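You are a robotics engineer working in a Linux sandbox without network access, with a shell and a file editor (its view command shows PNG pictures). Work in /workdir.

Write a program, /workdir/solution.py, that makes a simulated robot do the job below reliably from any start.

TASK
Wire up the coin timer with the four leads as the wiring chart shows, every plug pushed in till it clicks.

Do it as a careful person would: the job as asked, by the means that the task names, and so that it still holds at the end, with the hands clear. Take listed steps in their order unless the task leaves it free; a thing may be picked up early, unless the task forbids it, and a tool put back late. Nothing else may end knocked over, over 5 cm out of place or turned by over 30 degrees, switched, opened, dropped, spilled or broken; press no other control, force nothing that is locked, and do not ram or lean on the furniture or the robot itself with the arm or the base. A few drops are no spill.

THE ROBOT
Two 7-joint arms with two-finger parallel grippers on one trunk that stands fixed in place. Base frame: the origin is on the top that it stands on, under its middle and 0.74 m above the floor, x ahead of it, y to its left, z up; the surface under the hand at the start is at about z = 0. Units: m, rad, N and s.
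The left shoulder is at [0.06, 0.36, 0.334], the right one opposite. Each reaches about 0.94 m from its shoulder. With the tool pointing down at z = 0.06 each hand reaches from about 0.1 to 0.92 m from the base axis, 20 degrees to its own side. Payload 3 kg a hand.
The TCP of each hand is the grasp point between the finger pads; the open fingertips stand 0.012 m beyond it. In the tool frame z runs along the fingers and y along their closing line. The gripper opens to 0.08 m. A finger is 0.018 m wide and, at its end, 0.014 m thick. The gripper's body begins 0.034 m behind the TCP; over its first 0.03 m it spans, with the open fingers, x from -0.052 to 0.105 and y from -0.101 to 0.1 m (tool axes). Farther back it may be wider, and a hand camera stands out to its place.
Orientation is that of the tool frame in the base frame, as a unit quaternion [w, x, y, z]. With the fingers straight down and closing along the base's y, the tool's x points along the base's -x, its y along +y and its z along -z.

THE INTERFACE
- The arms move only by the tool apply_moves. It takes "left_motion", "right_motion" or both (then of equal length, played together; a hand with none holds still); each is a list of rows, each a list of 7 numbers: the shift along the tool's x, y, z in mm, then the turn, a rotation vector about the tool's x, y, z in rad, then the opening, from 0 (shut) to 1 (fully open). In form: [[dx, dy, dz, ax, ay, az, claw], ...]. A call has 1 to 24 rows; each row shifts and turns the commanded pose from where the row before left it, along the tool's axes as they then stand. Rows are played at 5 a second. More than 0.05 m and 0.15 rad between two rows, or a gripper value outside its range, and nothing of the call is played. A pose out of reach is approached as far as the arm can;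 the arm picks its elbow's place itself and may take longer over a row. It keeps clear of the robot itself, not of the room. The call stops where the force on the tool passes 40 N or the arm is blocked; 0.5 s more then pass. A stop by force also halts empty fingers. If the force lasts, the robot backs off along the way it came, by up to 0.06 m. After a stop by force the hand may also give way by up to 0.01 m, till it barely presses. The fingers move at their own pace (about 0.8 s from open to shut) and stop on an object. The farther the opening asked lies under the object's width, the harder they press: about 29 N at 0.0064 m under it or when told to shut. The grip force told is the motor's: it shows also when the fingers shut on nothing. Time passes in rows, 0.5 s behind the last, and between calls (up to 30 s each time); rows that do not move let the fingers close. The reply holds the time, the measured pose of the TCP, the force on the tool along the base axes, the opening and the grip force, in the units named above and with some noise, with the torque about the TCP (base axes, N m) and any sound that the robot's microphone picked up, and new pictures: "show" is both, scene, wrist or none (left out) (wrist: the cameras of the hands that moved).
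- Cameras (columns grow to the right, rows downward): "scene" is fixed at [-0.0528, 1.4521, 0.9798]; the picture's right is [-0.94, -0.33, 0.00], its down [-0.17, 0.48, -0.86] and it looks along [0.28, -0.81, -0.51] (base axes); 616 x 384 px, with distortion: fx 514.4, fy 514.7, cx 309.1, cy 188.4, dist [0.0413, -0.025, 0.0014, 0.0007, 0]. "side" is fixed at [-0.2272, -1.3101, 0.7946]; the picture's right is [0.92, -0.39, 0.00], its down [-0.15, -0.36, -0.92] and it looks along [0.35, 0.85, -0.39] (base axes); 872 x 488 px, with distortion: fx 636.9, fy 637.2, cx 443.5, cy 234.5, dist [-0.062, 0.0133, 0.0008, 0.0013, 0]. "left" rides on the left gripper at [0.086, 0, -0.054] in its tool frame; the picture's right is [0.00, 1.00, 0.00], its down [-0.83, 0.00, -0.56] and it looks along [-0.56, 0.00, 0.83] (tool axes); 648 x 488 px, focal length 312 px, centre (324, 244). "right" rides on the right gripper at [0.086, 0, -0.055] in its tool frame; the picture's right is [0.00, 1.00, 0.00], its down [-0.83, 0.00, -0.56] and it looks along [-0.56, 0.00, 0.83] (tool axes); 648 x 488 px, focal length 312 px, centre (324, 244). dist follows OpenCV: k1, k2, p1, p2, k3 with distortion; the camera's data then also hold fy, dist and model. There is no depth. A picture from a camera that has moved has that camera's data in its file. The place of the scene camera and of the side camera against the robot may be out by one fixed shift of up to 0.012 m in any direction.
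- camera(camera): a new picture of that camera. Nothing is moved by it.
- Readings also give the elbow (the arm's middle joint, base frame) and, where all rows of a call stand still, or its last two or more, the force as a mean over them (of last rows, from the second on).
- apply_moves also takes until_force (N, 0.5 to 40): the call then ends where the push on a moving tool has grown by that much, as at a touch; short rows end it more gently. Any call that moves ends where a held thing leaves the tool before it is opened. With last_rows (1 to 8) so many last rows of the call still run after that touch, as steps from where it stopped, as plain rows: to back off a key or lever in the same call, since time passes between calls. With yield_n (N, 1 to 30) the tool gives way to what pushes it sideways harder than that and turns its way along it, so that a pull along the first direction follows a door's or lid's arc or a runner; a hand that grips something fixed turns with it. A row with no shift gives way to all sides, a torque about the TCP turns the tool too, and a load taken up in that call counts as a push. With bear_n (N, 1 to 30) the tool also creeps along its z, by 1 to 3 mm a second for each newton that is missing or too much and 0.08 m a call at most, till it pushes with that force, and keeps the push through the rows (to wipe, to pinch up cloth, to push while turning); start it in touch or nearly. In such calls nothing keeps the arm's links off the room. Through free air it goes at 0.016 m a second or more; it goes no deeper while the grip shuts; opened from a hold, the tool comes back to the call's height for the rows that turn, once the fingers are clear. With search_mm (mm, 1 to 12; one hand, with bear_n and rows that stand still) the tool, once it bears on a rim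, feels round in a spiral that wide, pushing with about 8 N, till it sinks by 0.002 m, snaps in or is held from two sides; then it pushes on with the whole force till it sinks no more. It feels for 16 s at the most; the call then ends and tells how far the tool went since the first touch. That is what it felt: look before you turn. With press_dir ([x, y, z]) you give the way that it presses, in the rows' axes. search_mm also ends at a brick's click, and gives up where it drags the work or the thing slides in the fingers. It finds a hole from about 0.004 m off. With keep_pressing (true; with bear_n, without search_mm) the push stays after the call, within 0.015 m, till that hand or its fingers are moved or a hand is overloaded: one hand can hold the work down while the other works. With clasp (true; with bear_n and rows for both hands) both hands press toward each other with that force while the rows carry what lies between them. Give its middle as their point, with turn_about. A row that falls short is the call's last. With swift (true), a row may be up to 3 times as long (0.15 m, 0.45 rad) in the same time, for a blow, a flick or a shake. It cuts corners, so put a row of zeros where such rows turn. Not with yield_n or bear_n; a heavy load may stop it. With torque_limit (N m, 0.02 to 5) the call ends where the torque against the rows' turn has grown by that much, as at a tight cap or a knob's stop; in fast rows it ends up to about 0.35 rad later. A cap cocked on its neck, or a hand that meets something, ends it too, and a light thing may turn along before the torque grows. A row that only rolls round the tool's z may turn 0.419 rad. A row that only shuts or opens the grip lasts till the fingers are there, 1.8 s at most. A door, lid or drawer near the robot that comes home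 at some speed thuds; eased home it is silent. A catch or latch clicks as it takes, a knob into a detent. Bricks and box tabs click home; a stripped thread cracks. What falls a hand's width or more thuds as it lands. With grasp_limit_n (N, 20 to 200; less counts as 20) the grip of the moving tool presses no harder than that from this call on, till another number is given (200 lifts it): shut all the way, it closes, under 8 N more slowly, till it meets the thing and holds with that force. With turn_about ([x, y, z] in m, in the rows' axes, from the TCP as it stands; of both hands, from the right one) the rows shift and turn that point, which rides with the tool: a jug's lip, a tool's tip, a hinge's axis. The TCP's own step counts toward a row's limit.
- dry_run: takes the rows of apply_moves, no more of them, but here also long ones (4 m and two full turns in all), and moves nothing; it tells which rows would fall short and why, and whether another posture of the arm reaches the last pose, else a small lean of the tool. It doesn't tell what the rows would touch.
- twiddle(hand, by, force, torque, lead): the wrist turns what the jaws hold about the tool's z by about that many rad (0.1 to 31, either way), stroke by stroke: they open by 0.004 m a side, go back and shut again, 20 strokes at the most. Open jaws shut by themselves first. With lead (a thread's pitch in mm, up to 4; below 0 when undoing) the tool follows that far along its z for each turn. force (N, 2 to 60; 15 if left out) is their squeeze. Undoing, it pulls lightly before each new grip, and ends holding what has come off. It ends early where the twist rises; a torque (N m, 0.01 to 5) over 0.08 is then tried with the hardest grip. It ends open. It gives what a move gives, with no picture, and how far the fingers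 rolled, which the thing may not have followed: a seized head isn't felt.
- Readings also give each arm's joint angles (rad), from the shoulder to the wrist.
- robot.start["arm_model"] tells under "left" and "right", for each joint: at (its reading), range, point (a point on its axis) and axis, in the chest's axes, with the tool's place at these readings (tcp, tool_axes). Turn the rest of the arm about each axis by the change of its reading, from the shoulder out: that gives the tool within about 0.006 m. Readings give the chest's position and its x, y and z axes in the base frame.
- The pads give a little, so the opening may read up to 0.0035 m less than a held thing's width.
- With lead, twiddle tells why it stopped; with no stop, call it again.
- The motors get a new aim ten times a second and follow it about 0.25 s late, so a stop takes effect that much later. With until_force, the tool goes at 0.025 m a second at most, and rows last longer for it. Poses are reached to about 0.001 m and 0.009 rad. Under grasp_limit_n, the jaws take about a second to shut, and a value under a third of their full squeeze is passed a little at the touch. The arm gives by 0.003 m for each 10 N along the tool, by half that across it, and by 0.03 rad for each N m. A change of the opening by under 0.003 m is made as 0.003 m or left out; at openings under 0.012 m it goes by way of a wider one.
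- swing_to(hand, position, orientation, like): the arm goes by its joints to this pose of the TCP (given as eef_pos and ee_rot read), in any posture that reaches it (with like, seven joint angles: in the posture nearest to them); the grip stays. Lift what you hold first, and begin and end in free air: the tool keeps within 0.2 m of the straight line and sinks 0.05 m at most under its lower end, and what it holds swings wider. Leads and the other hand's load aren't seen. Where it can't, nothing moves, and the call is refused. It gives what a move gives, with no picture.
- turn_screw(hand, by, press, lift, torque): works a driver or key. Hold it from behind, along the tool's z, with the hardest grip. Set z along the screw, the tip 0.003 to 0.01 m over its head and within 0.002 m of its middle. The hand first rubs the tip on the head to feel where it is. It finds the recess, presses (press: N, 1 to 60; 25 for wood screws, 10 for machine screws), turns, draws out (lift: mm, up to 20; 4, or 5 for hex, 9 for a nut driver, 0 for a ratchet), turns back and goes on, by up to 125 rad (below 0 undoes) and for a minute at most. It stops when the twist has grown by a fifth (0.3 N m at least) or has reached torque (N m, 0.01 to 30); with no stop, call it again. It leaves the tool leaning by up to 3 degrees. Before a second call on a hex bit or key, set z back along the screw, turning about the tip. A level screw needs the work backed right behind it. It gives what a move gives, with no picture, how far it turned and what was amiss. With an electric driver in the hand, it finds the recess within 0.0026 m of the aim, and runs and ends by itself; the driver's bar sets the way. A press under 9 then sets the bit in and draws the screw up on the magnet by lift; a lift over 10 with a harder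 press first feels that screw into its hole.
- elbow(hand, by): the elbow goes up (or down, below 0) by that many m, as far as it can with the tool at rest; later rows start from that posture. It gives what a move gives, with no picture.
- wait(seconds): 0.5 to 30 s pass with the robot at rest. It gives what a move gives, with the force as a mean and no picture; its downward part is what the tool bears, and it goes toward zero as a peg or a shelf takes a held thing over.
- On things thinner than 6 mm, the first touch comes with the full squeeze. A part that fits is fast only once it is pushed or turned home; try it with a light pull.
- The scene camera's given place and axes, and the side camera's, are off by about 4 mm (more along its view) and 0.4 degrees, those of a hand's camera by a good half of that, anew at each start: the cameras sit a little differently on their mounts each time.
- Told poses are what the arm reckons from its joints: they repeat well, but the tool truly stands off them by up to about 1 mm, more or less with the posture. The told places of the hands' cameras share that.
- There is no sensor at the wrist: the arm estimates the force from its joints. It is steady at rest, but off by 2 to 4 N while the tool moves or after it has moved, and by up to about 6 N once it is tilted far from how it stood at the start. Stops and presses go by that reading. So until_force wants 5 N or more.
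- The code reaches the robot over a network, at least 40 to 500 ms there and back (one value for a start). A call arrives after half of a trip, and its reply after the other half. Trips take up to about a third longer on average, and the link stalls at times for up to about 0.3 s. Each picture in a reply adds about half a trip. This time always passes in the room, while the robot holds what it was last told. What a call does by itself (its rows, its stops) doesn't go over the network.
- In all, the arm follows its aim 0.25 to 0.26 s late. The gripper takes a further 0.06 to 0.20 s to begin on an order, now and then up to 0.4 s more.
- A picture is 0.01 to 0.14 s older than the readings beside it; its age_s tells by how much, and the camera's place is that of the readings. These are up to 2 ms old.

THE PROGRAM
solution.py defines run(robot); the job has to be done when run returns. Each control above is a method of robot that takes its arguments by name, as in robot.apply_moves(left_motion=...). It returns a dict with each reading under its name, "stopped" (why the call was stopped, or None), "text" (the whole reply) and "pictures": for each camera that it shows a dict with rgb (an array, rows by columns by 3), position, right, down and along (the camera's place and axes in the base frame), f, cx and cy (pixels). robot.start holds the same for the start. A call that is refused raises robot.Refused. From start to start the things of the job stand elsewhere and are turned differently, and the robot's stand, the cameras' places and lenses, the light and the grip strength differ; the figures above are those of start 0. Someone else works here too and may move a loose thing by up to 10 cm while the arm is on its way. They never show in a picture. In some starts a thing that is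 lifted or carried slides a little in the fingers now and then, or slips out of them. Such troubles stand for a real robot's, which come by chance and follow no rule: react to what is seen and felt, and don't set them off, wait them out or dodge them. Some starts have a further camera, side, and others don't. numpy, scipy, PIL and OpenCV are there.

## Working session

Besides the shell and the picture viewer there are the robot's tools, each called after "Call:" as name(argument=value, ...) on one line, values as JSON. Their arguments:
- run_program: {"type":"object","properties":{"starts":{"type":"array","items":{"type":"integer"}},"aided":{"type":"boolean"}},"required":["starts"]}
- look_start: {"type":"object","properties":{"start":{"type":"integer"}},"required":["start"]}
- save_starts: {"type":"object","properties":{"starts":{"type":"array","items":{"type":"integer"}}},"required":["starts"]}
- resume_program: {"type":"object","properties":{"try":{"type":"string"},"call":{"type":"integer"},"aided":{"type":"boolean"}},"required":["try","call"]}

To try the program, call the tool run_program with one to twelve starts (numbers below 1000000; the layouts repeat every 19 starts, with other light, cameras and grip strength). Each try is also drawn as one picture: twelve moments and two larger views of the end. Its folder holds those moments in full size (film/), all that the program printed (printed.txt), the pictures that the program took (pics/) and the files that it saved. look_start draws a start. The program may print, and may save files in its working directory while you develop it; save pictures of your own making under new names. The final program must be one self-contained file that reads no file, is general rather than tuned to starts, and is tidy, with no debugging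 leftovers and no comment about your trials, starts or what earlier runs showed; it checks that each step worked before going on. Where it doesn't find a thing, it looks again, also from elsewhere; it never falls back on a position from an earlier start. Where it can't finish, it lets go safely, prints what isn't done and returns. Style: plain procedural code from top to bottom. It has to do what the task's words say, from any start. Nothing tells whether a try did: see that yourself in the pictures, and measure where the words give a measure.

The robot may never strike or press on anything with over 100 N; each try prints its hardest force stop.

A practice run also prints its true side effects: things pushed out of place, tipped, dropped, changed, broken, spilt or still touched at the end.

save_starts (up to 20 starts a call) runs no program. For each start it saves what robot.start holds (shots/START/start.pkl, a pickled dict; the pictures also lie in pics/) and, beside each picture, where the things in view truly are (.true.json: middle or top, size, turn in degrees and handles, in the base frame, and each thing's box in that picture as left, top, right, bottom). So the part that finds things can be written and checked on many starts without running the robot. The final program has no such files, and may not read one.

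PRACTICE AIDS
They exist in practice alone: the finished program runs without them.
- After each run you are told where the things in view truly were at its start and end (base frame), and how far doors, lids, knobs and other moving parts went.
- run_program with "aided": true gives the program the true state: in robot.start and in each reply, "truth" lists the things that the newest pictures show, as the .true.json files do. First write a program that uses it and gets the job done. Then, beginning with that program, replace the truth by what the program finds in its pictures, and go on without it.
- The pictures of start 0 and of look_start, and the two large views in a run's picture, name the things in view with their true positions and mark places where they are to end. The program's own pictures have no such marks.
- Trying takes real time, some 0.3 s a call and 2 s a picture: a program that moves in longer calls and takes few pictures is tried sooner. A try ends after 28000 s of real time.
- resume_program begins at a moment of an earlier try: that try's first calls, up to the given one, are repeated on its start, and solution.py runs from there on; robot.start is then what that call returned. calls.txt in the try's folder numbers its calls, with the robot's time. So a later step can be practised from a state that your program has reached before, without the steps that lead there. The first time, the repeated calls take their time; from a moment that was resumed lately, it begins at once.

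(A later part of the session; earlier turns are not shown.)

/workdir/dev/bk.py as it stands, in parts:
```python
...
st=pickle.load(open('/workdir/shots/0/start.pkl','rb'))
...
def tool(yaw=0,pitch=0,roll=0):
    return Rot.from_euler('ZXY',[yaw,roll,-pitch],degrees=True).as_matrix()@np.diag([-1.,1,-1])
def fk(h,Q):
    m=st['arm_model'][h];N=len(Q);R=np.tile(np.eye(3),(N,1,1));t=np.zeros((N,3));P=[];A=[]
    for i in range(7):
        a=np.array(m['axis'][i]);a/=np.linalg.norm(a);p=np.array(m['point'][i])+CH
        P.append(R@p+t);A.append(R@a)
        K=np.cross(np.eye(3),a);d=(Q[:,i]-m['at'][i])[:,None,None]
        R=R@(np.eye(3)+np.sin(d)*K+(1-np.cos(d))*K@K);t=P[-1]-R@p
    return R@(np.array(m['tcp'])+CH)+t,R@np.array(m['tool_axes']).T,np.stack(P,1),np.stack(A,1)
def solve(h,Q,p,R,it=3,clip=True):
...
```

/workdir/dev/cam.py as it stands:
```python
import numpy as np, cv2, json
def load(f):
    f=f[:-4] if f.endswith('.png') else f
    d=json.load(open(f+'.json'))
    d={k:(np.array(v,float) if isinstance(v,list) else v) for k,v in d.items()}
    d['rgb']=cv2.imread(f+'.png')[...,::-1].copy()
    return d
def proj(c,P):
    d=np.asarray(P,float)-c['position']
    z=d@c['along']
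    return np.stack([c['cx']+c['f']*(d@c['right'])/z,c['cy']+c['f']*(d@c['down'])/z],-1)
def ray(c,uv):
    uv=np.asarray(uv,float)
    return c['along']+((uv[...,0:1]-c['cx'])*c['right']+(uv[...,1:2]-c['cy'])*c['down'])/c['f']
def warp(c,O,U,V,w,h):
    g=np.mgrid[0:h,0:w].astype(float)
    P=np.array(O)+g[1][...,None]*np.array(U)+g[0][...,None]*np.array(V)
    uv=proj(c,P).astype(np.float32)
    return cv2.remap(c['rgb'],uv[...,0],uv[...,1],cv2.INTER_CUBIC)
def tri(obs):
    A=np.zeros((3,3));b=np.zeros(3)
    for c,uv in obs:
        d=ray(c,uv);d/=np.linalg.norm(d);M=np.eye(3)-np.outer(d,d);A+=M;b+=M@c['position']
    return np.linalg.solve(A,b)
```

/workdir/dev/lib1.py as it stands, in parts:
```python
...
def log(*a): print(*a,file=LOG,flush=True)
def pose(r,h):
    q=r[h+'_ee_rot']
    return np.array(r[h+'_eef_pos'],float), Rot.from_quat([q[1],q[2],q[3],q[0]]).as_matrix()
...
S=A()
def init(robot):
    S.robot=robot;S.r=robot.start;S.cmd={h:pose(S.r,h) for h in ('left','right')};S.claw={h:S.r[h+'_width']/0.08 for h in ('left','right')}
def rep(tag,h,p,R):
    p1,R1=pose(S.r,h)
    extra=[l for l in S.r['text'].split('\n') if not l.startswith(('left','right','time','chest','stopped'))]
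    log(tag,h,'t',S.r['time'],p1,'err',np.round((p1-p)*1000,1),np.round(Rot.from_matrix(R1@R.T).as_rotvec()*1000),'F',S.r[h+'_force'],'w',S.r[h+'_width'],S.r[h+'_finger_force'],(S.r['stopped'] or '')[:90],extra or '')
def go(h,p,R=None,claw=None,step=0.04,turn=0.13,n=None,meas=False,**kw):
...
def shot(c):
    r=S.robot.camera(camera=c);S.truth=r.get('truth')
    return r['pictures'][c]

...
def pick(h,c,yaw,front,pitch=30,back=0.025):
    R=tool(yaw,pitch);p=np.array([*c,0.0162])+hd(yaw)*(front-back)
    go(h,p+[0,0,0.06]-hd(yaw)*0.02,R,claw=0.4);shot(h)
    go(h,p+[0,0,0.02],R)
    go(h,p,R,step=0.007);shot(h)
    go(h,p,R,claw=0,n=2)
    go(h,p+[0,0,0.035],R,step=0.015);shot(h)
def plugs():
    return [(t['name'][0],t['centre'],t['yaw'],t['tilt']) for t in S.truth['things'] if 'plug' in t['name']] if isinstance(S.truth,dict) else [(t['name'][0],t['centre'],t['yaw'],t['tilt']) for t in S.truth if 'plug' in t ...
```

View /workdir/start0/pics/000_scene.png

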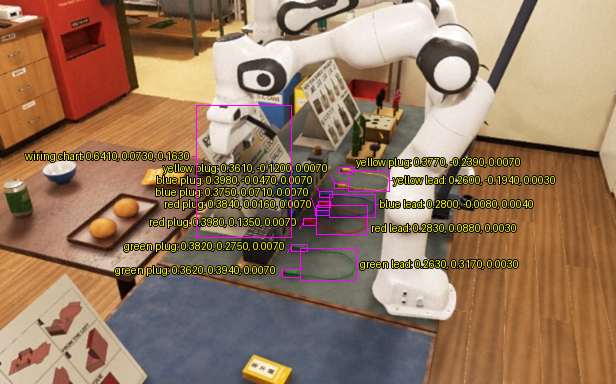

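```bash
cd /workdir; cat dev/sheet.py; ls runs/003_start0/pics runs/007_start0/pics; python dev/sheet.py dev/s.png 2 1 1 runs/003_start0/pics/004_right.png runs/003_start0/pics/007_right.png runs/003_start0/pics/009_right.png runs/003_start0/pics/013_left.png; python -c "
import json
d=json.load(open('shots/0/pics/000_scene.true.json'))
for t in (d['things'] if isinstance(d,dict) else d): print(t)
"
```

```text
import sys,cv2,numpy as np
# sheet.py out cols scale rot files...
out,cols,sc,rot=sys.argv[1],int(sys.argv[2]),float(sys.argv[3]),int(sys.argv[4])
ims=[]
for f in sys.argv[5:]:
    im=cv2.imread(f)
    if rot: im=im[::-1,::-1]
    im=cv2.resize(im,(int(648*sc),int(488*sc)),interpolation=cv2.INTER_CUBIC if sc>1 else cv2.INTER_AREA)
    cv2.putText(im,f.split('/')[-1][:-4],(5,18),0,.6,(0,255,255),2);ims.append(im)
while len(ims)%cols: ims.append(ims[0]*0)
cv2.imwrite(out,np.vstack([np.hstack(ims[r:r+cols]) for r in range(0,len(ims),cols)]))
runs/003_start0/pics:
000_left.json
000_left.png
000_right.json
000_right.png
000_scene.json
000_scene.png
000_side.json
000_side.png
004_right.json
004_right.png
007_right.json
007_right.png
009_right.json
009_right.png
013_left.json
013_left.png
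015_left.json
015_left.png

runs/007_start0/pics:
000_left.json
000_left.png
000_right.json
000_right.png
000_scene.json
000_scene.png
000_side.json
000_side.png
010_right.json
010_right.png
014_right.json
014_right.png
017_right.json
017_right.png
023_right.json
023_right.png
024_left.json
024_left.png
027_right.json
027_right.png
{'name': 'green lead', 'centre': [0.263, 0.317, 0.003], 'corners': [[0.359, 0.272, 0.007], [0.339, 0.39, 0.007], [0.205, 0.343, 0.002], [0.213, 0.276, 0.002]], 'top_z': 0.007, 'box': [300, 248, 356, 280]}
{'name': 'green plug', 'centre': [0.362, 0.394, 0.007], 'size': [0.016, 0.014, 0.05], 'yaw': -81.0, 'tilt': 90, 'foot_top_z': [0.0, 0.014], 'box': [282, 269, 300, 277]}
{'name': 'green plug', 'centre': [0.382, 0.275, 0.007], 'size': [0.016, 0.014, 0.05], 'yaw': -81.0, 'tilt': 90, 'foot_top_z': [0.0, 0.014], 'box': [291, 244, 307, 251]}
{'name': 'red lead', 'centre': [0.283, 0.088, 0.003], 'corners': [[0.377, 0.137, 0.007], [0.245, 0.139, 0.002], [0.234, 0.046, 0.002], [0.363, 0.018, 0.007]], 'top_z': 0.007, 'box': [316, 205, 367, 234]}
{'name': 'red plug', 'centre': [0.398, 0.135, 0.007], 'size': [0.016, 0.014, 0.046], 'yaw': -97.0, 'tilt': 90, 'foot_top_z': [0.0, 0.014], 'box': [303, 218, 316, 225]}
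{'name': 'red plug', 'centre': [0.384, 0.016, 0.007], 'size': [0.016, 0.014, 0.046], 'yaw': -97.0, 'tilt': 90, 'foot_top_z': [0.0, 0.014], 'box': [318, 201, 330, 207]}
{'name': 'blue lead', 'centre': [0.28, -0.008, 0.004], 'corners': [[0.377, -0.051, 0.007], [0.354, 0.067, 0.007], [0.221, 0.017, 0.005], [0.233, -0.055, 0.002]], 'top_z': 0.007, 'box': [329, 194, 375, 217]}
{'name': 'blue plug', 'centre': [0.375, 0.071, 0.007], 'size': [0.016, 0.014, 0.046], 'yaw': -79.0, 'tilt': 90, 'foot_top_z': [0.0, 0.014], 'box': [315, 210, 329, 215]}
{'name': 'blue plug', 'centre': [0.398, -0.047, 0.007], 'size': [0.016, 0.014, 0.046], 'yaw': -79.0, 'tilt': 90, 'foot_top_z': [0.0, 0.014], 'box': [319, 191, 332, 197]}
{'name': 'yellow lead', 'centre': [0.26, -0.194, 0.003], 'corners': [[0.354, -0.242, 0.007], [0.339, -0.123, 0.007], [0.213, -0.149, 0.002], [0.214, -0.241, 0.002]], 'top_z': 0.007, 'box': [348, 171, 389, 191]}
{'name': 'yellow plug', 'centre': [0.361, -0.12, 0.007], 'size': [0.016, 0.014, 0.05], 'yaw': -83.0, 'tilt': 90, 'foot_top_z': [0.0, 0.014], 'box': [334, 183, 348, 188]}
{'name': 'yellow plug', 'centre': [0.377, -0.239, 0.007], 'size': [0.016, 0.014, 0.05], 'yaw': -83.0, 'tilt': 90, 'foot_top_z': [0.0, 0.014], 'box': [339, 167, 352, 173]}
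{'name': 'wiring chart', 'centre': [0.641, 0.073, 0.163], 'size': [0.42, 0.178, 0.325], 'yaw': -87.0, 'tilt': 0, 'foot_top_z': [0.0, 0.325], 'box': [196, 105, 291, 237]}
```

View /workdir/dev/s.png

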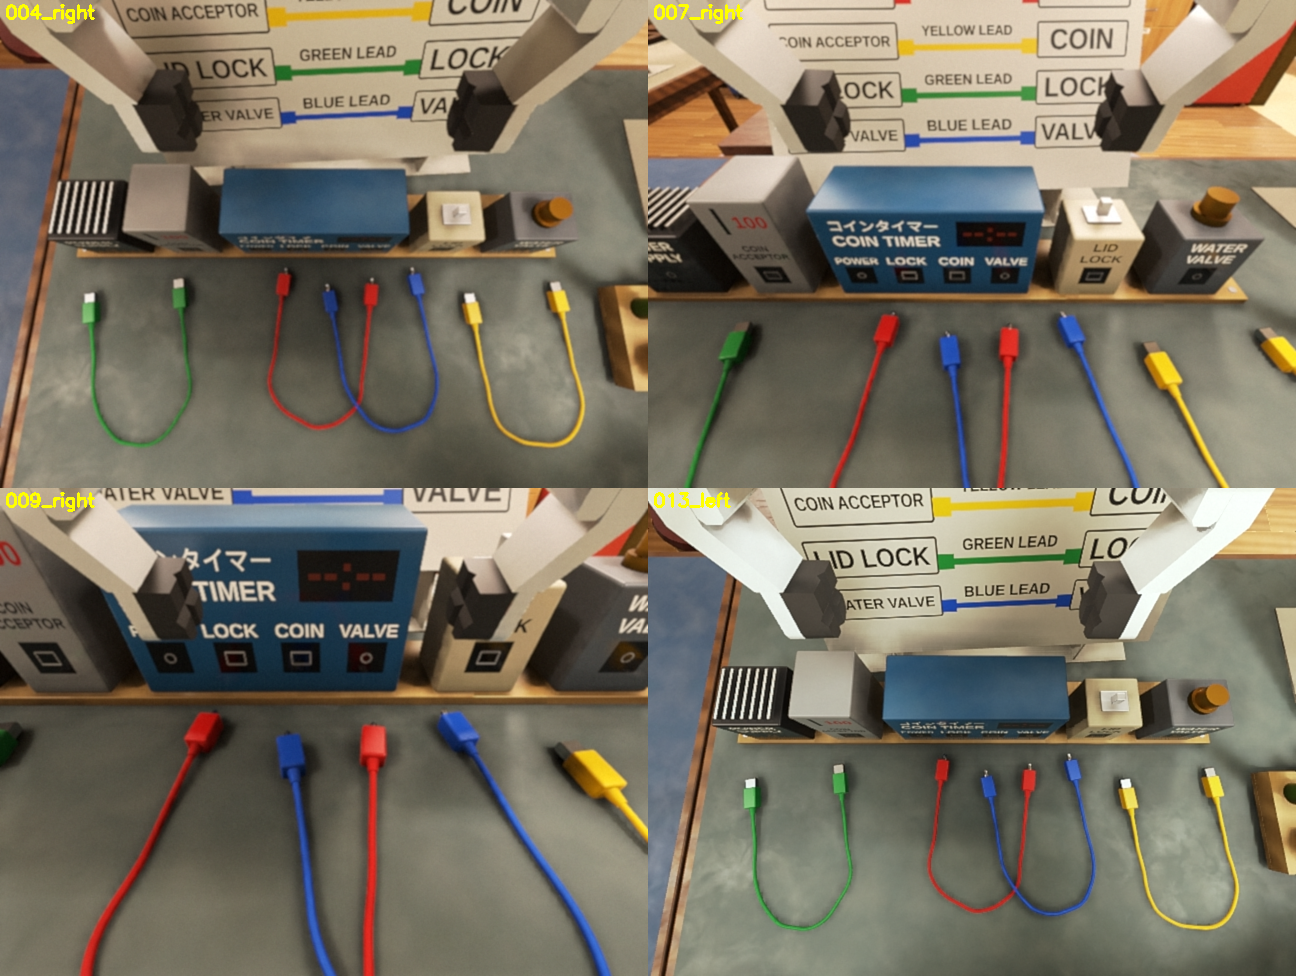

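```bash
cd /workdir/dev; cat > t6.py <<'E'
from bk import *
import time
h='right';lo,hi=np.array(st['arm_model'][h]['range']).T
print(lo,hi)
rng=np.random.default_rng(0)
def best(p,R):
    Q=lo+(hi-lo)*rng.random((500,7));Q[:,1]=np.abs(Q[:,1]);Q,e,m=solve(h,Q,np.array(p),R,30)
    P=fk(h,Q)[2]
    ok=(e<1e-3)&(P[:,3,2]>.3)&(Q[:,1]>-.6)
    out=[]
    for sel in (np.abs(Q[:,4])<1.2,Q[:,4]>1.2,Q[:,4]<-1.2):
        k=ok&sel
        out.append('%4.2f'%m[k].max() if k.any() else ' -- ')
    return '/'.join(out)
t=time.time()
for x,z,yaw in [(.415,.051,0),(.365,.051,0),(.36,.016,0),(.36,.016,35),(.36,.016,-35),(.26,.016,0),(.26,.016,35),(.26,.016,-35)]:
    print(x,z,yaw,' | '.join(best((x,y,z),tool(yaw,30)) for y in (-.45,-.35,-.25,-.15,-.05,.05,.15,.25,.35,.42)))
print(time.time()-t)
E
python t6.py
```

```text
[-2.86 -1.73 -2.86  0.1  -2.86 -0.58 -3.65] [2.86 1.73 2.86 3.04 2.86 3.12 2.08]
0.415 0.051 0  -- /0.34/0.33 |  -- /0.28/0.25 |  -- /0.36/0.20 | 0.10/0.52/0.41 | 0.34/0.63/0.43 | 0.75/0.75/0.17 | 0.80/0.43/0.14 | 0.77/0.17/0.17 | 0.60/ -- /0.31 |  -- / -- / -- 
0.365 0.051 0  -- /0.22/0.22 |  -- /0.16/0.12 |  -- /0.24/0.23 | 0.07/0.42/0.44 | 0.33/0.57/0.21 | 0.68/0.66/0.18 | 0.81/0.40/0.01 | 0.77/0.20/0.11 | 0.61/ -- /0.20 |  -- / -- / -- 
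0.36 0.016 0  -- /0.22/0.22 |  -- /0.15/0.14 |  -- /0.25/0.22 |  -- /0.45/0.44 | 0.26/0.64/0.56 | 0.65/0.72/0.21 | 0.75/0.36/0.00 | 0.71/0.19/0.07 | 0.56/ -- /0.18 |  -- / -- / -- 
0.36 0.016 35 0.09/0.34/0.41 |  -- /0.28/0.28 |  -- /0.23/0.23 |  -- /0.31/0.30 |  -- /0.47/0.43 | 0.10/0.66/0.43 | 0.32/0.72/0.40 | 0.68/0.62/0.45 | 0.70/0.28/0.63 | 0.47/ -- /0.38
0.36 0.016 -35  -- /0.23/0.20 |  -- /0.29/0.30 | 0.14/0.44/0.44 | 0.36/0.41/0.26 | 0.57/0.51/0.10 | 0.68/0.28/0.05 | 0.55/ -- / --  | 0.42/ -- / --  |  -- / -- / --  |  -- / -- / -- 
0.26 0.016 0  -- /0.06/0.04 |  -- / -- / --  |  -- /0.10/0.10 |  -- /0.25/0.32 | 0.28/0.50/0.50 | 0.54/0.42/0.15 | 0.68/0.34/ --  | 0.69/0.19/ --  | 0.55/ -- /0.04 | 0.36/ -- /0.26
0.26 0.016 35  -- /0.13/0.23 |  -- /0.03/0.06 |  -- / -- / --  |  -- /0.15/0.10 |  -- /0.28/0.27 | 0.09/0.51/0.41 | 0.32/0.66/0.41 | 0.68/0.64/0.33 | 0.76/0.32/0.43 | 0.58/ -- /0.52
0.26 0.016 -35  -- / -- / --  |  -- /0.09/0.09 | 0.01/0.29/0.26 | 0.21/0.24/0.24 | 0.39/0.17/0.30 | 0.46/0.18/0.24 | 0.50/ -- /0.16 | 0.39/ -- /0.02 | 0.22/ -- / --  |  -- / -- / -- 
6.6805267333984375
```

```bash
cd /workdir; cat > dev/lib2.py <<'E'
CH=np.array([0,0,.334])
def fk(h,Q):
    m=S.robot.start['arm_model'][h];N=len(Q);R=np.tile(np.eye(3),(N,1,1));t=np.zeros((N,3));P=[];A=[]
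    for i in range(7):
        a=np.array(m['axis'][i]);a/=np.linalg.norm(a);p=np.array(m['point'][i])+CH
        P.append(R@p+t);A.append(R@a)
        K=np.cross(np.eye(3),a);d=(Q[:,i]-m['at'][i])[:,None,None]
        R=R@(np.eye(3)+np.sin(d)*K+(1-np.cos(d))*K@K);t=P[-1]-R@p
    return R@(np.array(m['tcp'])+CH)+t,R@np.array(m['tool_axes']).T,np.stack(P,1),np.stack(A,1)
def solve(h,Q,p,R,it=3):
    lo,hi=np.array(S.robot.start['arm_model'][h]['range']).T
    for k in range(it):
        x,Rx,P,A=fk(h,Q)
        e=np.c_[p-x,Rot.from_matrix(R@Rx.transpose(0,2,1)).as_rotvec()]
        J=np.concatenate([np.cross(A,x[:,None]-P),A],2)
        dq=(J@np.linalg.solve(J.transpose(0,2,1)@J+1e-5*np.eye(6),e[...,None]))[...,0]
        dq*=np.minimum(1,.4/(np.abs(dq).max(1,keepdims=True)+1e-9))
        Q=np.clip(Q+dq,lo,hi)
    return Q,np.linalg.norm(e,axis=1),np.minimum(Q-lo,hi-Q).min(1)
def plan(h,path):
    lo,hi=np.array(S.robot.start['arm_model'][h]['range']).T
    Q=lo+(hi-lo)*np.random.default_rng(0).random((500,7));Q[:,1]=np.abs(Q[:,1])
    Q,e,m=solve(h,Q,np.array(path[0][0]),path[0][1],30)
    Q0=Q=Q[(e<1e-3)&(m>.1)&(Q[:,1]>-.3)&(Q[:,0]>-1)];M=np.full(len(Q),9.)
    for (p0,R0),(p1,R1) in zip(path,path[1:]):
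        p0=np.array(p0);p1=np.array(p1);rv=Rot.from_matrix(R0.T@R1).as_rotvec();n=int(max(np.linalg.norm(p1-p0)/.02,np.linalg.norm(rv)/.08))+1
        for k in range(1,n+1):
            Q,e,m=solve(h,Q,p0+(p1-p0)*k/n,R0@Rot.from_rotvec(rv*k/n).as_matrix(),3)
            M=np.minimum(M,np.where(e<2e-3,m,-1));M=np.minimum(M,(fk(h,Q)[2][:,3,2]-.3)*4)
    i=M.argmax();log('plan',np.round(Q0[i],2),np.round(Q[i],2),round(M[i],2));return Q0[i]
def swing(h,p,R,q):
    x=Rot.from_matrix(R).as_quat()
    try:
        S.r=S.robot.swing_to(hand=h,position=[float(v) for v in p],orientation=[float(v) for v in (x[3],*x[:3])],like=[float(v) for v in q])
        S.cmd[h]=(np.array(p,float),R);rep('swing',h,*S.cmd[h]);log('   want',np.round(q,2),'got',S.r[h+'_joint angles'])
    except S.robot.Refused as e: log('refused',e)
def park(h):
    q=np.array([[-1.2,-.5,0,2.2,0,1.4,-.8]]);p,R=fk(h,q)[:2];log('park',p);swing(h,p[0],R[0],q[0])
def truth():
    shot('scene');return plugs()
E
cat dev/lib1.py dev/lib2.py > solution.py; cat >> solution.py <<'E'
def jq(h): log('   q',S.r[h+'_joint angles'],S.r[h+'_elbow'])
def insert(h,y,tip):
    R=tool(0,30);z=0.0425+0.0092;x0=0.4405-0.025
    go(h,[x0-0.04,y,z+0.01],R,step=0.02);jq(h)
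    go(h,[x0-tip-0.003,y,z],R,step=0.01);shot(h)
    S.r=S.robot.apply_moves(**{h+'_motion':[[0]*7]*5},bear_n=20,search_mm=4,press_dir=[float(v) for v in R.T@[1,0,0]]);rep('search',h,*S.cmd[h])
    shot(h);S.cmd[h]=pose(S.r,h);p=S.cmd[h][0]
    go(h,p,R,claw=0.35,n=3)
    go(h,p+[-0.02,0,0.04],R,step=0.015);shot(h);log(truth())
def run(robot):
    init(robot)
    go('right',[0.45,-0.14,0.39],tool())
    park('left');h='right'
    R=tool(9,30)
    q=plan(h,[([.33,.2,.28],tool(0,10)),([.35,.275,.08],R),([.37,.273,.016],R),([.35,.275,.07],R),([.37,-.074,.06],tool(0,30)),([.415,-.074,.05],tool(0,30))])
    swing(h,[.33,.2,.28],tool(0,10),q);shot(h)
    pick(h,(0.382,0.275),9,0.013);jq(h);log(truth())
    for y in (.2,.1,0): go(h,[.36,y,.06],tool(0,30),step=.02);jq(h);log(truth()[:2])
    insert(h,-.074,.012)
    go(h,[.36,0.05,.2],tool(0,10));go(h,[.38,0.1,.33],tool(0,-22));shot(h)
E
python -c "
import pickle,numpy as np
st=pickle.load(open('shots/0/start.pkl','rb'));print(st['arm_model']['left'])
import sys;sys.path.insert(0,'dev')
from bk import *
for h in ('left','right'): print(fk(h,np.array([[-1.2,-.5,0,2.2,0,1.4,-.8]]))[:3])
"
```

```text
{'at': [-0.1206, -0.39916, -0.02513, 2.32687, -0.01169, 1.21091, -0.13963], 'range': [[-2.86234, 2.86234], [-1.72788, 1.72788], [-2.86234, 2.86234], [0.10472, 3.03687], [-2.86234, 2.86234], [-0.57596, 3.12414], [-3.64774, 2.07694]], 'point': [[0.06, 0.36, 0.0], [0.06, 0.36, 0.0], [-0.0619, 0.3452, 0.2912], [0.0133, 0.3564, 0.3233], [0.398, 0.4116, 0.2663], [0.398, 0.4116, 0.2663], [0.4854, 0.424, 0.1595]], 'axis': [[0.0, 0.0, -1.0], [-0.1203, 0.9927, 0.0], [0.3858, 0.0467, -0.9214], [-0.1432, 0.9896, -0.0098], [-0.9277, -0.1308, 0.3496], [-0.1392, 0.9903, 0.0012], [-0.0025, -0.0015, 1.0]], 'slides': [False, False, False, False, False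, False, False], 'tcp': [0.4856, 0.4241, 0.0595], 'tool_axes': [[-1.0, 0.0, -0.0025], [0.0, 1.0, 0.0015], [0.0025, 0.0015, -1.0]]}
(array([[0.21, 0.74, 0.48]]), array([[[-0.92, -0.39,  0.02],
        [-0.39,  0.92,  0.04],
        [-0.03,  0.03, -1.  ]]]), array([[[0.06, 0.36, 0.33],
        [0.06, 0.36, 0.33],
        [0.01, 0.22, 0.61],
        [0.03, 0.29, 0.65],
        [0.17, 0.65, 0.68],
        [0.17, 0.65, 0.68],
        [0.21, 0.74, 0.58]]]))
(array([[ 0.21, -0.74,  0.48]]), array([[[-0.92,  0.39,  0.02],
        [ 0.39,  0.92, -0.04],
        [-0.03, -0.03, -1.  ]]]), array([[[ 0.06, -0.36,  0.33],
        [ 0.06, -0.36,  0.33],
        [ 0.01, -0.22,  0.61],
        [ 0.03, -0.29,  0.65],
        [ 0.17, -0.65,  0.68],
        [ 0.17, -0.65,  0.68],
        [ 0.21, -0.74,  0.58]]]))
```

```bash
cd /workdir; sed -i 's/\[\[-1.2,-.5,0,2.2,0,1.4,-.8\]\]/[[-1.1,-.15,0,1.9,0,1.4,-.8]]/' dev/lib2.py solution.py; cat dev/show.py
```

```text
import sys,glob
R=sorted(glob.glob('/workdir/runs/*/'))[-1] if len(sys.argv)<2 else sys.argv[1]
for l in open(R+'/log.txt'):
    if l.startswith('[('): print([p for p in eval(l) if p[1][2]>0.01])
    else: print(l.rstrip().replace('go right ',''))
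```

Call:
run_program(starts=[0], aided=true)

```text
start 0: the program ran to its end; ended at 34 s after 31 calls; force stops 0; side effects: none; picture: runs/008_start0/film.png
truly, at the start (base frame, m): green lead middle [0.263, 0.317, 0.003]; green plug middle [0.362, 0.394, 0.007], turned -81.0 degrees; green plug middle [0.382, 0.275, 0.007], turned -81.0 degrees; red lead middle [0.283, 0.088, 0.003]; red plug middle [0.398, 0.135, 0.007], turned -97.0 degrees; red plug middle [0.384, 0.016, 0.007], turned -97.0 degrees; blue lead middle [0.28, -0.008, 0.004]; blue plug middle [0.375, 0.071, 0.007], turned -79.0 degrees; blue plug middle [0.398, -0.047, 0.007], turned -79.0 degrees; yellow lead middle [0.26, -0.194, 0.003]; yellow plug middle [0.361, -0.12, 0.007], turned -83.0 degrees; yellow plug middle [0.377, -0.239, 0.007], turned -83.0 degrees; wiring chart middle [0.641, 0.073, 0.163], turned -87.0 degrees
truly, at the end (base frame, m): green lead middle [0.303, 0.041, 0.015]; green plug middle [0.323, 0.226, 0.007], turned -21.0 degrees; green plug middle [0.426, -0.072, 0.042], turned -90.0 degrees; red lead middle [0.283, 0.088, 0.003]; red plug middle [0.398, 0.135, 0.007], turned -97.0 degrees; red plug middle [0.384, 0.016, 0.007], turned -97.0 degrees; blue lead middle [0.28, -0.008, 0.004]; blue plug middle [0.375, 0.071, 0.007], turned -79.0 degrees; blue plug middle [0.398, -0.047, 0.007], turned -79.0 degrees; yellow lead middle [0.26, -0.194, 0.003]; yellow plug middle [0.361, -0.12, 0.007], turned -83.0 degrees; yellow plug middle [0.377, -0.239, 0.007], turned -83.0 degrees; wiring chart middle [0.641, 0.073, 0.163], turned -87.0 degrees
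```

```bash
cd /workdir; python dev/show.py | cut -c1-330
```

```text
t 1.7 [ 0.45   -0.1399  0.3898] err [ 0.   0.1 -0.2] [ 0. -2.  0.] F [1.0, 1.1, 1.2] w 0.0801 0.0
park [[0.29272486 0.81731717 0.46371703]]
swing left t 4.2 [0.2924 0.8172 0.4634] err [-0.3 -0.1 -0.3] [ 1. -3. -5.] F [0.1, -0.5, 1.1] w 0.0801 0.1
   want [-1.1  -0.15  0.    1.9   0.    1.4  -0.8 ] got [-1.107, -0.152, 0.005, 1.904, 0.002, 1.396, -0.806]
plan [ 2.13  0.45 -1.08  1.92  0.29  0.94  0.95] [ 1.61  0.6  -0.67  2.68  0.33 -0.3   0.75] 0.27
swing right t 8.1 [0.33 0.2  0.28] err [0. 0. 0.] [0. 4. 0.] F [0.3, 1.5, 1.3] w 0.0801 0.0
   want [ 2.13  0.45 -1.08  1.92  0.29  0.94  0.95] got [2.128, 0.447, -1.073, 1.915, 0.295, 0.944, 0.948]
t 10.4 [0.3507 0.27   0.0767] err [0.3 0.  0.5] [-2.  2. -2.] F [0.4, -0.7, 0.0] w 0.0325 0.1
t 11.4 [0.3702 0.2732 0.0363] err [0.1 0.1 0.1] [-2.  2. -2.] F [0.5, -0.3, 0.5] w 0.0325 0.1
t 12.6 [0.3699 0.273  0.0164] err [-0.2 -0.1  0.2] [-2.  2. -2.] F [0.4, 0.4, 2.0] w 0.0325 0.1
t 14.0 [0.3699 0.273  0.0165] err [-0.2 -0.1  0.3] [-2.  2. -2.] F [0.2, 0.8, 1.6] w 0.0154 28.8
t 15.2 [0.3701 0.2726 0.0506] err [-0.  -0.5 -0.6] [-2.  2. -2.] F [0.8, -0.5, 0.1] w 0.015 29.3
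   q [1.798, 0.986, -0.688, 1.745, 0.176, 0.367, 1.107] [0.0441, -0.057, 0.4549]
[('g', [0.382, 0.274, 0.041], -81.0, 90)]
t 16.7 [0.3607 0.1998 0.0598] err [ 0.7 -0.2 -0.2] [ 1. -0.  4.] F [0.5, 1.1, 1.3] w 0.015 28.7
   q [1.932, 0.883, -0.782, 2.009, 0.195, 0.321, 1.213] [0.0149, -0.0759, 0.4889]
[('g', [0.373, 0.199, 0.051], -90.0, 90)]
t 18.4 [0.36   0.0998 0.0599] err [ 0.  -0.2 -0.1] [ 1. -0.  4.] F [-0.2, -0.6, 0.2] w 0.015 29.2
   q [1.991, 0.752, -0.833, 2.344, 0.185, 0.108, 1.164] [0.011, -0.101, 0.5272]
[('g', [0.372, 0.1, 0.05], -90.0, 93)]
t 20.1 [ 0.3605 -0.0005  0.06  ] err [ 0.5 -0.5  0. ] [ 2. -0.  7.] F [1.8, -0.5, 1.2] w 0.015 29.2
   q [1.991, 0.646, -0.871, 2.627, 0.175, -0.11, 1.094] [0.023, -0.1219, 0.555]
[('g', [0.373, 0.0, 0.051], -90.0, 93)]
t 21.5 [ 0.3762 -0.074   0.0615] err [ 0.7  0.  -0.2] [ 2. -0. -1.] F [0.6, -0.2, 0.3] w 0.015 28.8
   q [1.869, 0.586, -0.871, 2.779, 0.126, -0.279, 1.016] [0.0559, -0.132, 0.5678]
t 22.7 [ 0.4014 -0.0741  0.0512] err [ 0.9 -0.1 -0.5] [ 2. -0. -1.] F [0.5, 0.4, 0.3] w 0.015 29.2
search right t 27.7 [ 0.4146 -0.072   0.051 ] err [14.1  2.  -0.7] [-4. 10. -1.] F [6.7, 0.6, -0.2] w 0.015 28.6 stopped in row 5 (right hand): it sank and bears again, or is held from two sides; the com ['the right tool went since the first touch: [0.0116, 0.002, 0.0]', 'heard: snap']
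t 29.8 [ 0.4123 -0.0716  0.0511] err [-2.3  0.4  0.1] [-1.  6.  4.] F [0.0, 1.1, 0.5] w 0.028 0.0
t 31.1 [ 0.3918 -0.0722  0.0912] err [-2.8 -0.2  0.2] [0. 6. 6.] F [1.0, 0.9, 0.7] w 0.028 0.0
[('g', [0.426, -0.072, 0.042], -90.0, 91)]
t 32.8 [0.3579 0.0496 0.2009] err [-2.1 -0.4  0.9] [-3.  8.  6.] F [0.0, 0.0, -0.1] w 0.028 0.2
t 34.3 [0.3779 0.0996 0.3306] err [-2.1 -0.4  0.6] [ 3.  7. 14.] F [1.2, 1.1, 1.5] w 0.028 0.1
```

```bash
cd /workdir; ls runs/008_start0/pics | grep right.png; python dev/sheet.py dev/s.png 3 .75 1 $(ls runs/008_start0/pics/*right.png | tail -n +2)
```

```text
000_right.png
005_right.png
007_right.png
010_right.png
014_right.png
024_right.png
027_right.png
030_right.png
034_right.png
```

View /workdir/dev/s.png

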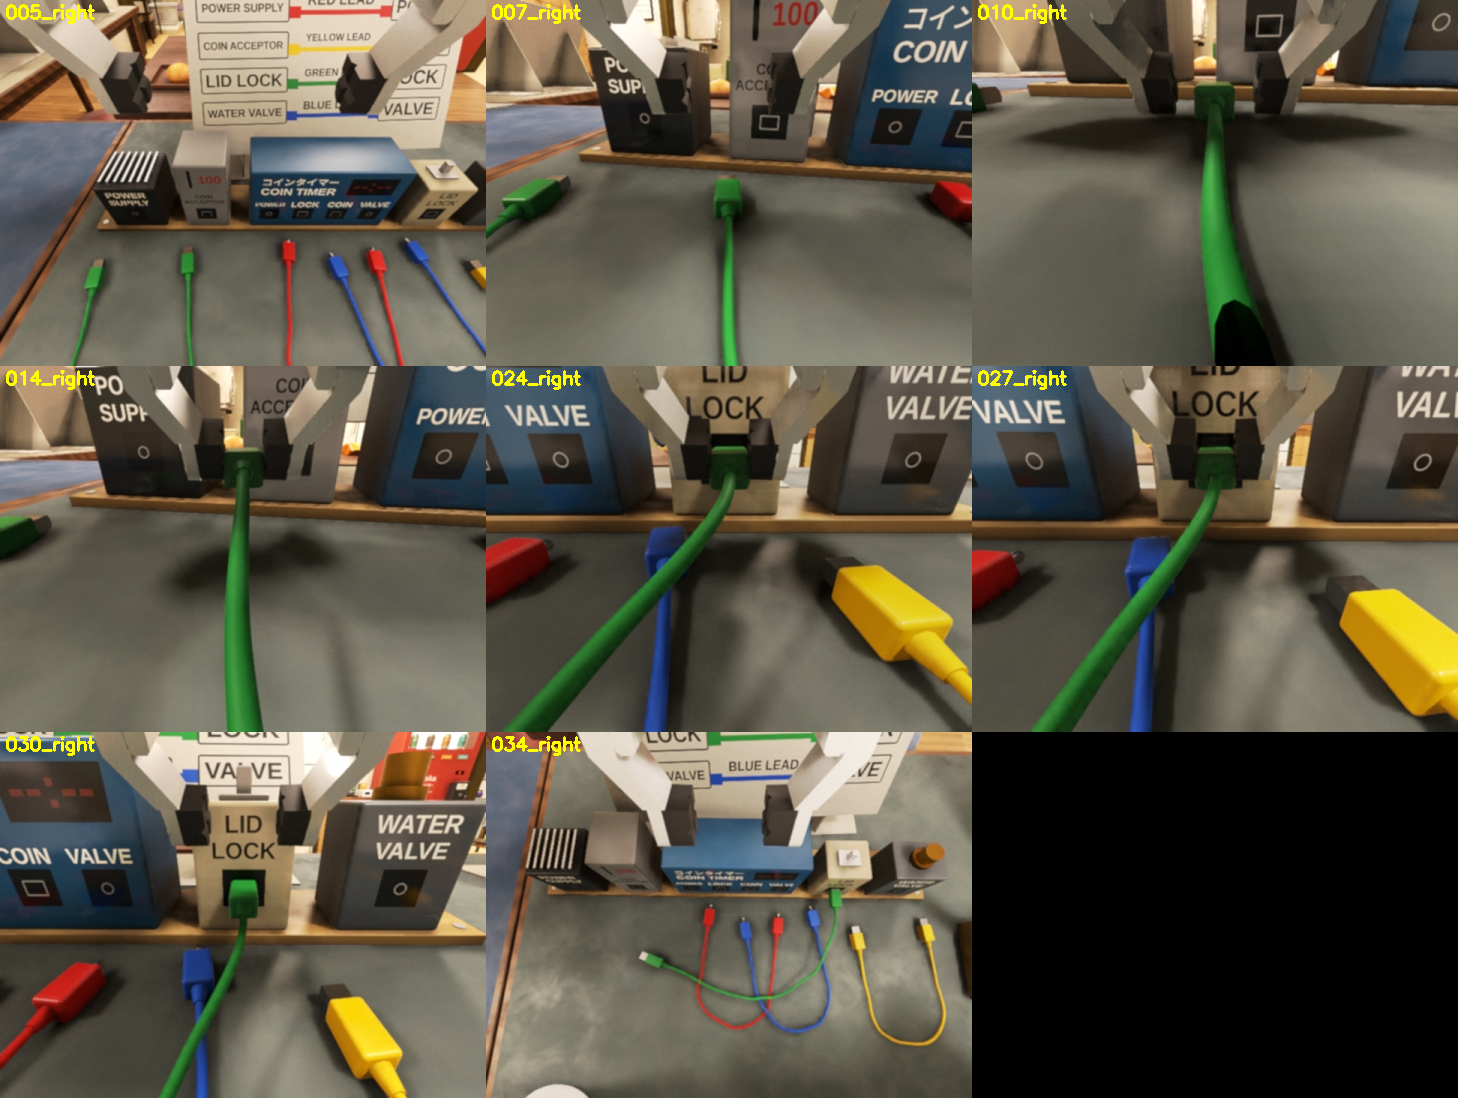

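View /workdir/runs/008_start0/film.png

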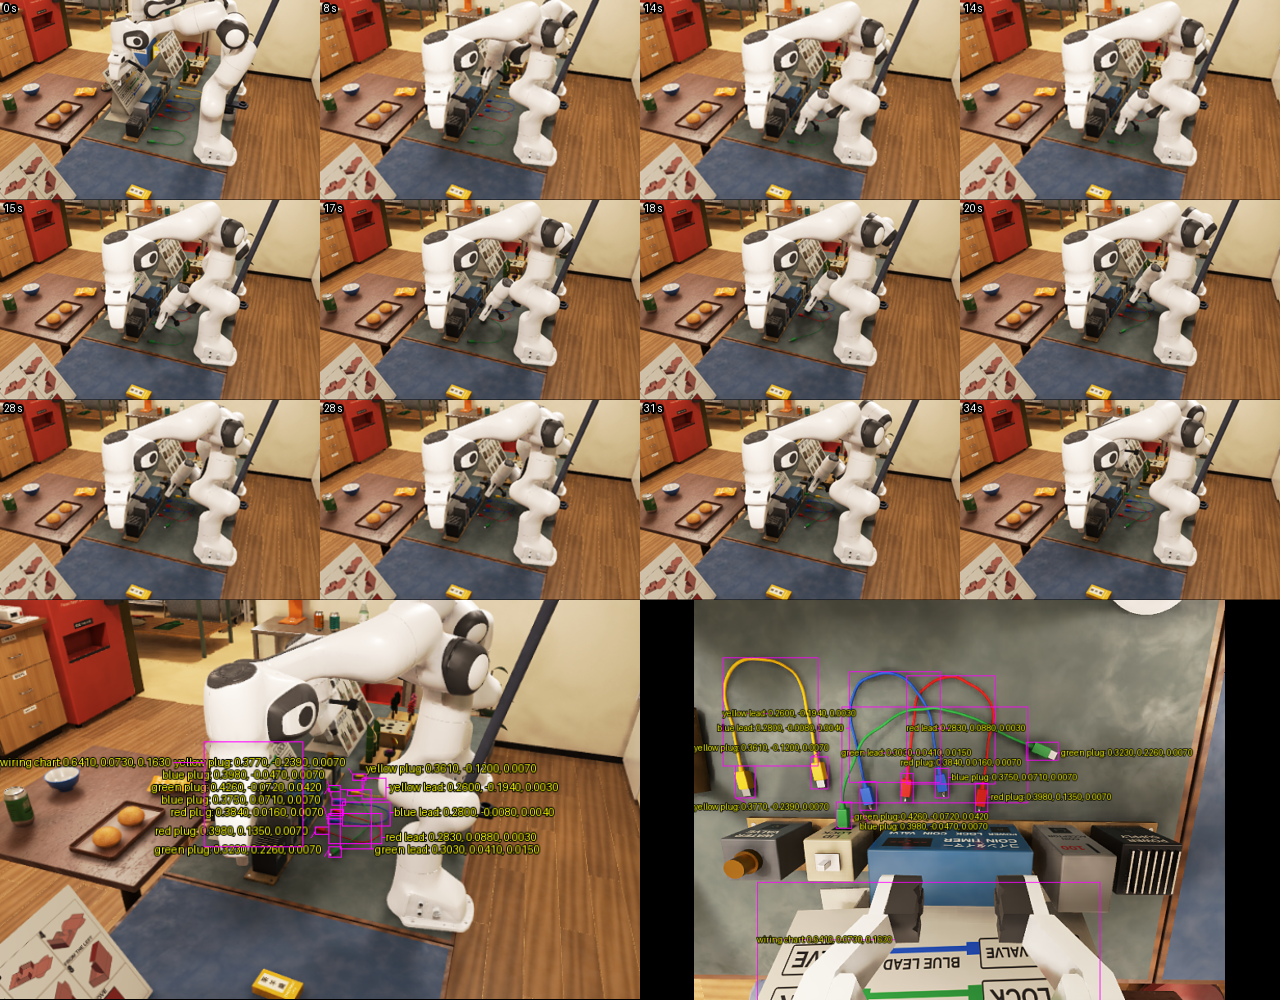

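```bash
cd /workdir; cat dev/lib1.py dev/lib2.py > solution.py; cat >> solution.py <<'E'
def run(robot):
    init(robot)
    go('right',[0.45,-0.14,0.39],tool())
    go('left',[0.42,0.42,0.39],tool())
    # left camera looks along -y, level
    Rl=tool(-90,56)
    q=plan('left',[([.36,.22,.40],Rl),([.36,.22,.41],Rl)])
    swing('left',[.36,.22,.40],Rl,q)
    go('right',[0.36,-0.02,0.33],tool(),claw=0.4);shot('left')
    go('right',[0.36,-0.02,0.33],tool(-90,0));shot('left')
    go('right',[0.36,-0.02,0.33],tool(90,0));shot('left')
    go('right',[0.36,-0.02,0.40],tool(90,-50));shot('left')
E
```

```text
(no output)
```

Call:
run_program(starts=[0], aided=true)

```text
start 0: the program ran to its end; ended at 22 s after 12 calls; force stops 0; side effects: none; picture: runs/009_start0/film.png
truly, at the start (base frame, m): green lead middle [0.263, 0.317, 0.003]; green plug middle [0.362, 0.394, 0.007], turned -81.0 degrees; green plug middle [0.382, 0.275, 0.007], turned -81.0 degrees; red lead middle [0.283, 0.088, 0.003]; red plug middle [0.398, 0.135, 0.007], turned -97.0 degrees; red plug middle [0.384, 0.016, 0.007], turned -97.0 degrees; blue lead middle [0.28, -0.008, 0.004]; blue plug middle [0.375, 0.071, 0.007], turned -79.0 degrees; blue plug middle [0.398, -0.047, 0.007], turned -79.0 degrees; yellow lead middle [0.26, -0.194, 0.003]; yellow plug middle [0.361, -0.12, 0.007], turned -83.0 degrees; yellow plug middle [0.377, -0.239, 0.007], turned -83.0 degrees; wiring chart middle [0.641, 0.073, 0.163], turned -87.0 degrees
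truly, at the end (base frame, m): green lead middle [0.263, 0.317, 0.003]; green plug middle [0.362, 0.394, 0.007], turned -81.0 degrees; green plug middle [0.382, 0.275, 0.007], turned -81.0 degrees; red lead middle [0.283, 0.088, 0.003]; red plug middle [0.398, 0.135, 0.007], turned -97.0 degrees; red plug middle [0.384, 0.016, 0.007], turned -97.0 degrees; blue lead middle [0.28, -0.008, 0.004]; blue plug middle [0.375, 0.071, 0.007], turned -79.0 degrees; blue plug middle [0.398, -0.047, 0.007], turned -79.0 degrees; yellow lead middle [0.26, -0.194, 0.003]; yellow plug middle [0.361, -0.12, 0.007], turned -83.0 degrees; yellow plug middle [0.377, -0.239, 0.007], turned -83.0 degrees; wiring chart middle [0.641, 0.073, 0.163], turned -87.0 degrees; tall bamboo middle [0.365, -0.33, 0.099], turned -55.0 degrees
```

```bash
cd /workdir; python dev/show.py | cut -c1-230;  python dev/sheet.py dev/s.png 2 1 1 $(ls runs/009_start0/pics/*left.png | tail -n +2)
```

```text
t 1.7 [ 0.45   -0.1399  0.3898] err [ 0.   0.1 -0.2] [ 0. -2.  0.] F [1.0, 1.1, 1.2] w 0.0801 0.0
go left t 2.7 [0.4198 0.42   0.3897] err [-0.2  0.  -0.3] [ 2. -6.  0.] F [0.7, 0.2, -0.3] w 0.0801 0.1
plan [ 1.76  1.35 -2.37  2.69  1.46  2.47 -2.26] [ 1.76  1.34 -2.39  2.67  1.45  2.48 -2.25] 0.37
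swing left t 7.8 [0.3597 0.2195 0.4   ] err [-0.3 -0.5  0. ] [-5. -2. -1.] F [2.2, 4.4, -1.2] w 0.0801 0.0
   want [ 1.76  1.35 -2.37  2.69  1.46  2.47 -2.26] got [1.787, 1.325, -2.37, 2.691, 1.449, 2.438, -2.257]
t 9.3 [ 0.3602 -0.0199  0.3297] err [ 0.2  0.1 -0.3] [-2.  0. -2.] F [0.7, 0.3, 0.3] w 0.0325 0.0
t 12.6 [ 0.3605 -0.0197  0.3298] err [ 0.5  0.3 -0.2] [-3.  3. -3.] F [-0.8, -0.3, 1.1] w 0.0325 0.0
t 18.8 [ 0.3603 -0.0202  0.3299] err [ 0.3 -0.2 -0.1] [-1.  4.  3.] F [0.3, 1.3, 0.9] w 0.0325 0.1
t 21.4 [ 0.3604 -0.02    0.3904] err [ 0.4  0.  -9.6] [125.  -1.  -3.] F [-2.2, 1.1, 0.2] w 0.0325 0.0
```

View /workdir/dev/s.png

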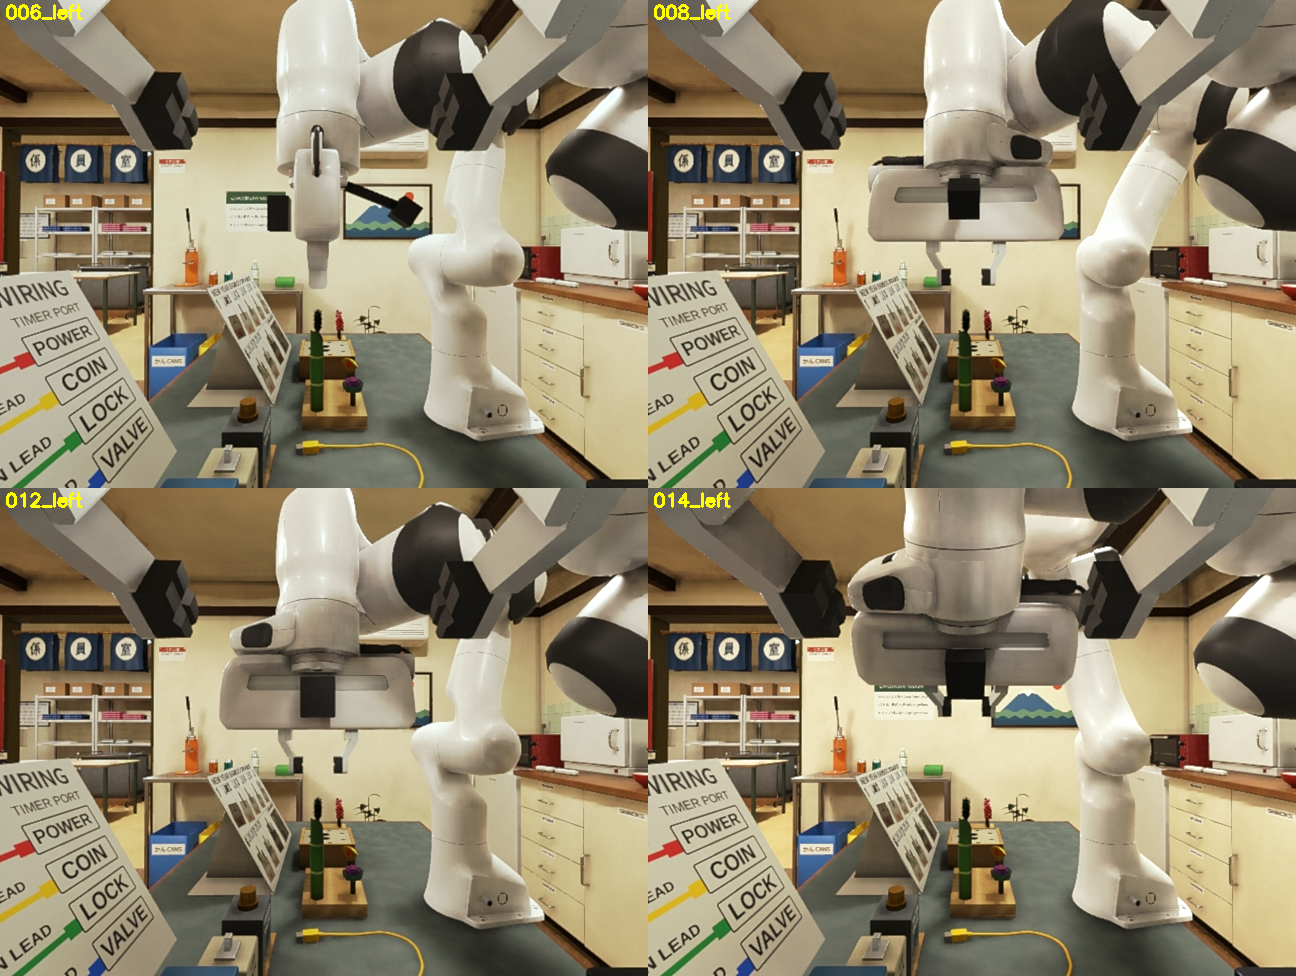

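```bash
cd /workdir/dev; cat t2.py | head -20; cat > t7.py <<'E'
import glob,cv2,numpy as np
from cam import *
def run(i): return glob.glob(f'/workdir/runs/00[34]_start{i}')[0]
ims=[]
for i in (0,1,2,5):
    row=[]
    for n in ('right','left'):
        f=sorted(glob.glob(run(i)+f'/pics/*_{n}.png'))[1]
        im=cv2.imread(f)[::-1,::-1]
        row.append(cv2.resize(np.hstack([im[60:165,135:215],im[60:165,433:513]]),None,fx=3,fy=3,interpolation=cv2.INTER_CUBIC))
    ims.append(np.vstack(row))
cv2.imwrite('s.png',np.hstack(ims[:3]))
E
python t7.py; cat ../runs/003_start0/pics/004_right.json
```

```text
from cam import *
import glob
def d(i): return glob.glob(f'/workdir/runs/00[34]_start{i}/pics')[0]
def own(i): return [f for f in sorted(glob.glob(d(i)+'/*.png')) if '000_' not in f]
if __name__=='__main__':
  for k in (0,1):
    ims=[]
    for i in range(19):
        f=own(i)[k]
        im=cv2.imread(f)[::-1,::-1]
        im=cv2.resize(im[:400] if k else im[40:440],(486,300),interpolation=cv2.INTER_AREA);cv2.putText(im,str(i),(5,25),0,1,(0,255,255),2);ims.append(im)
    ims.append(ims[0]*0)
    cv2.imwrite(f'/workdir/dev/m{k}.jpg',np.vstack([np.hstack(ims[r*4:r*4+4]) for r in range(5)]),[1,92])
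{"position": [0.3613, 0.0803, 0.442], "right": [0.0027, 1.0, -0.0003], "down": [0.9763, -0.0026, 0.2165], "along": [0.2165, -0.0009, -0.9763], "f": 312.1, "cx": 324.0, "cy": 244.0, "age_s": 0.014}
```

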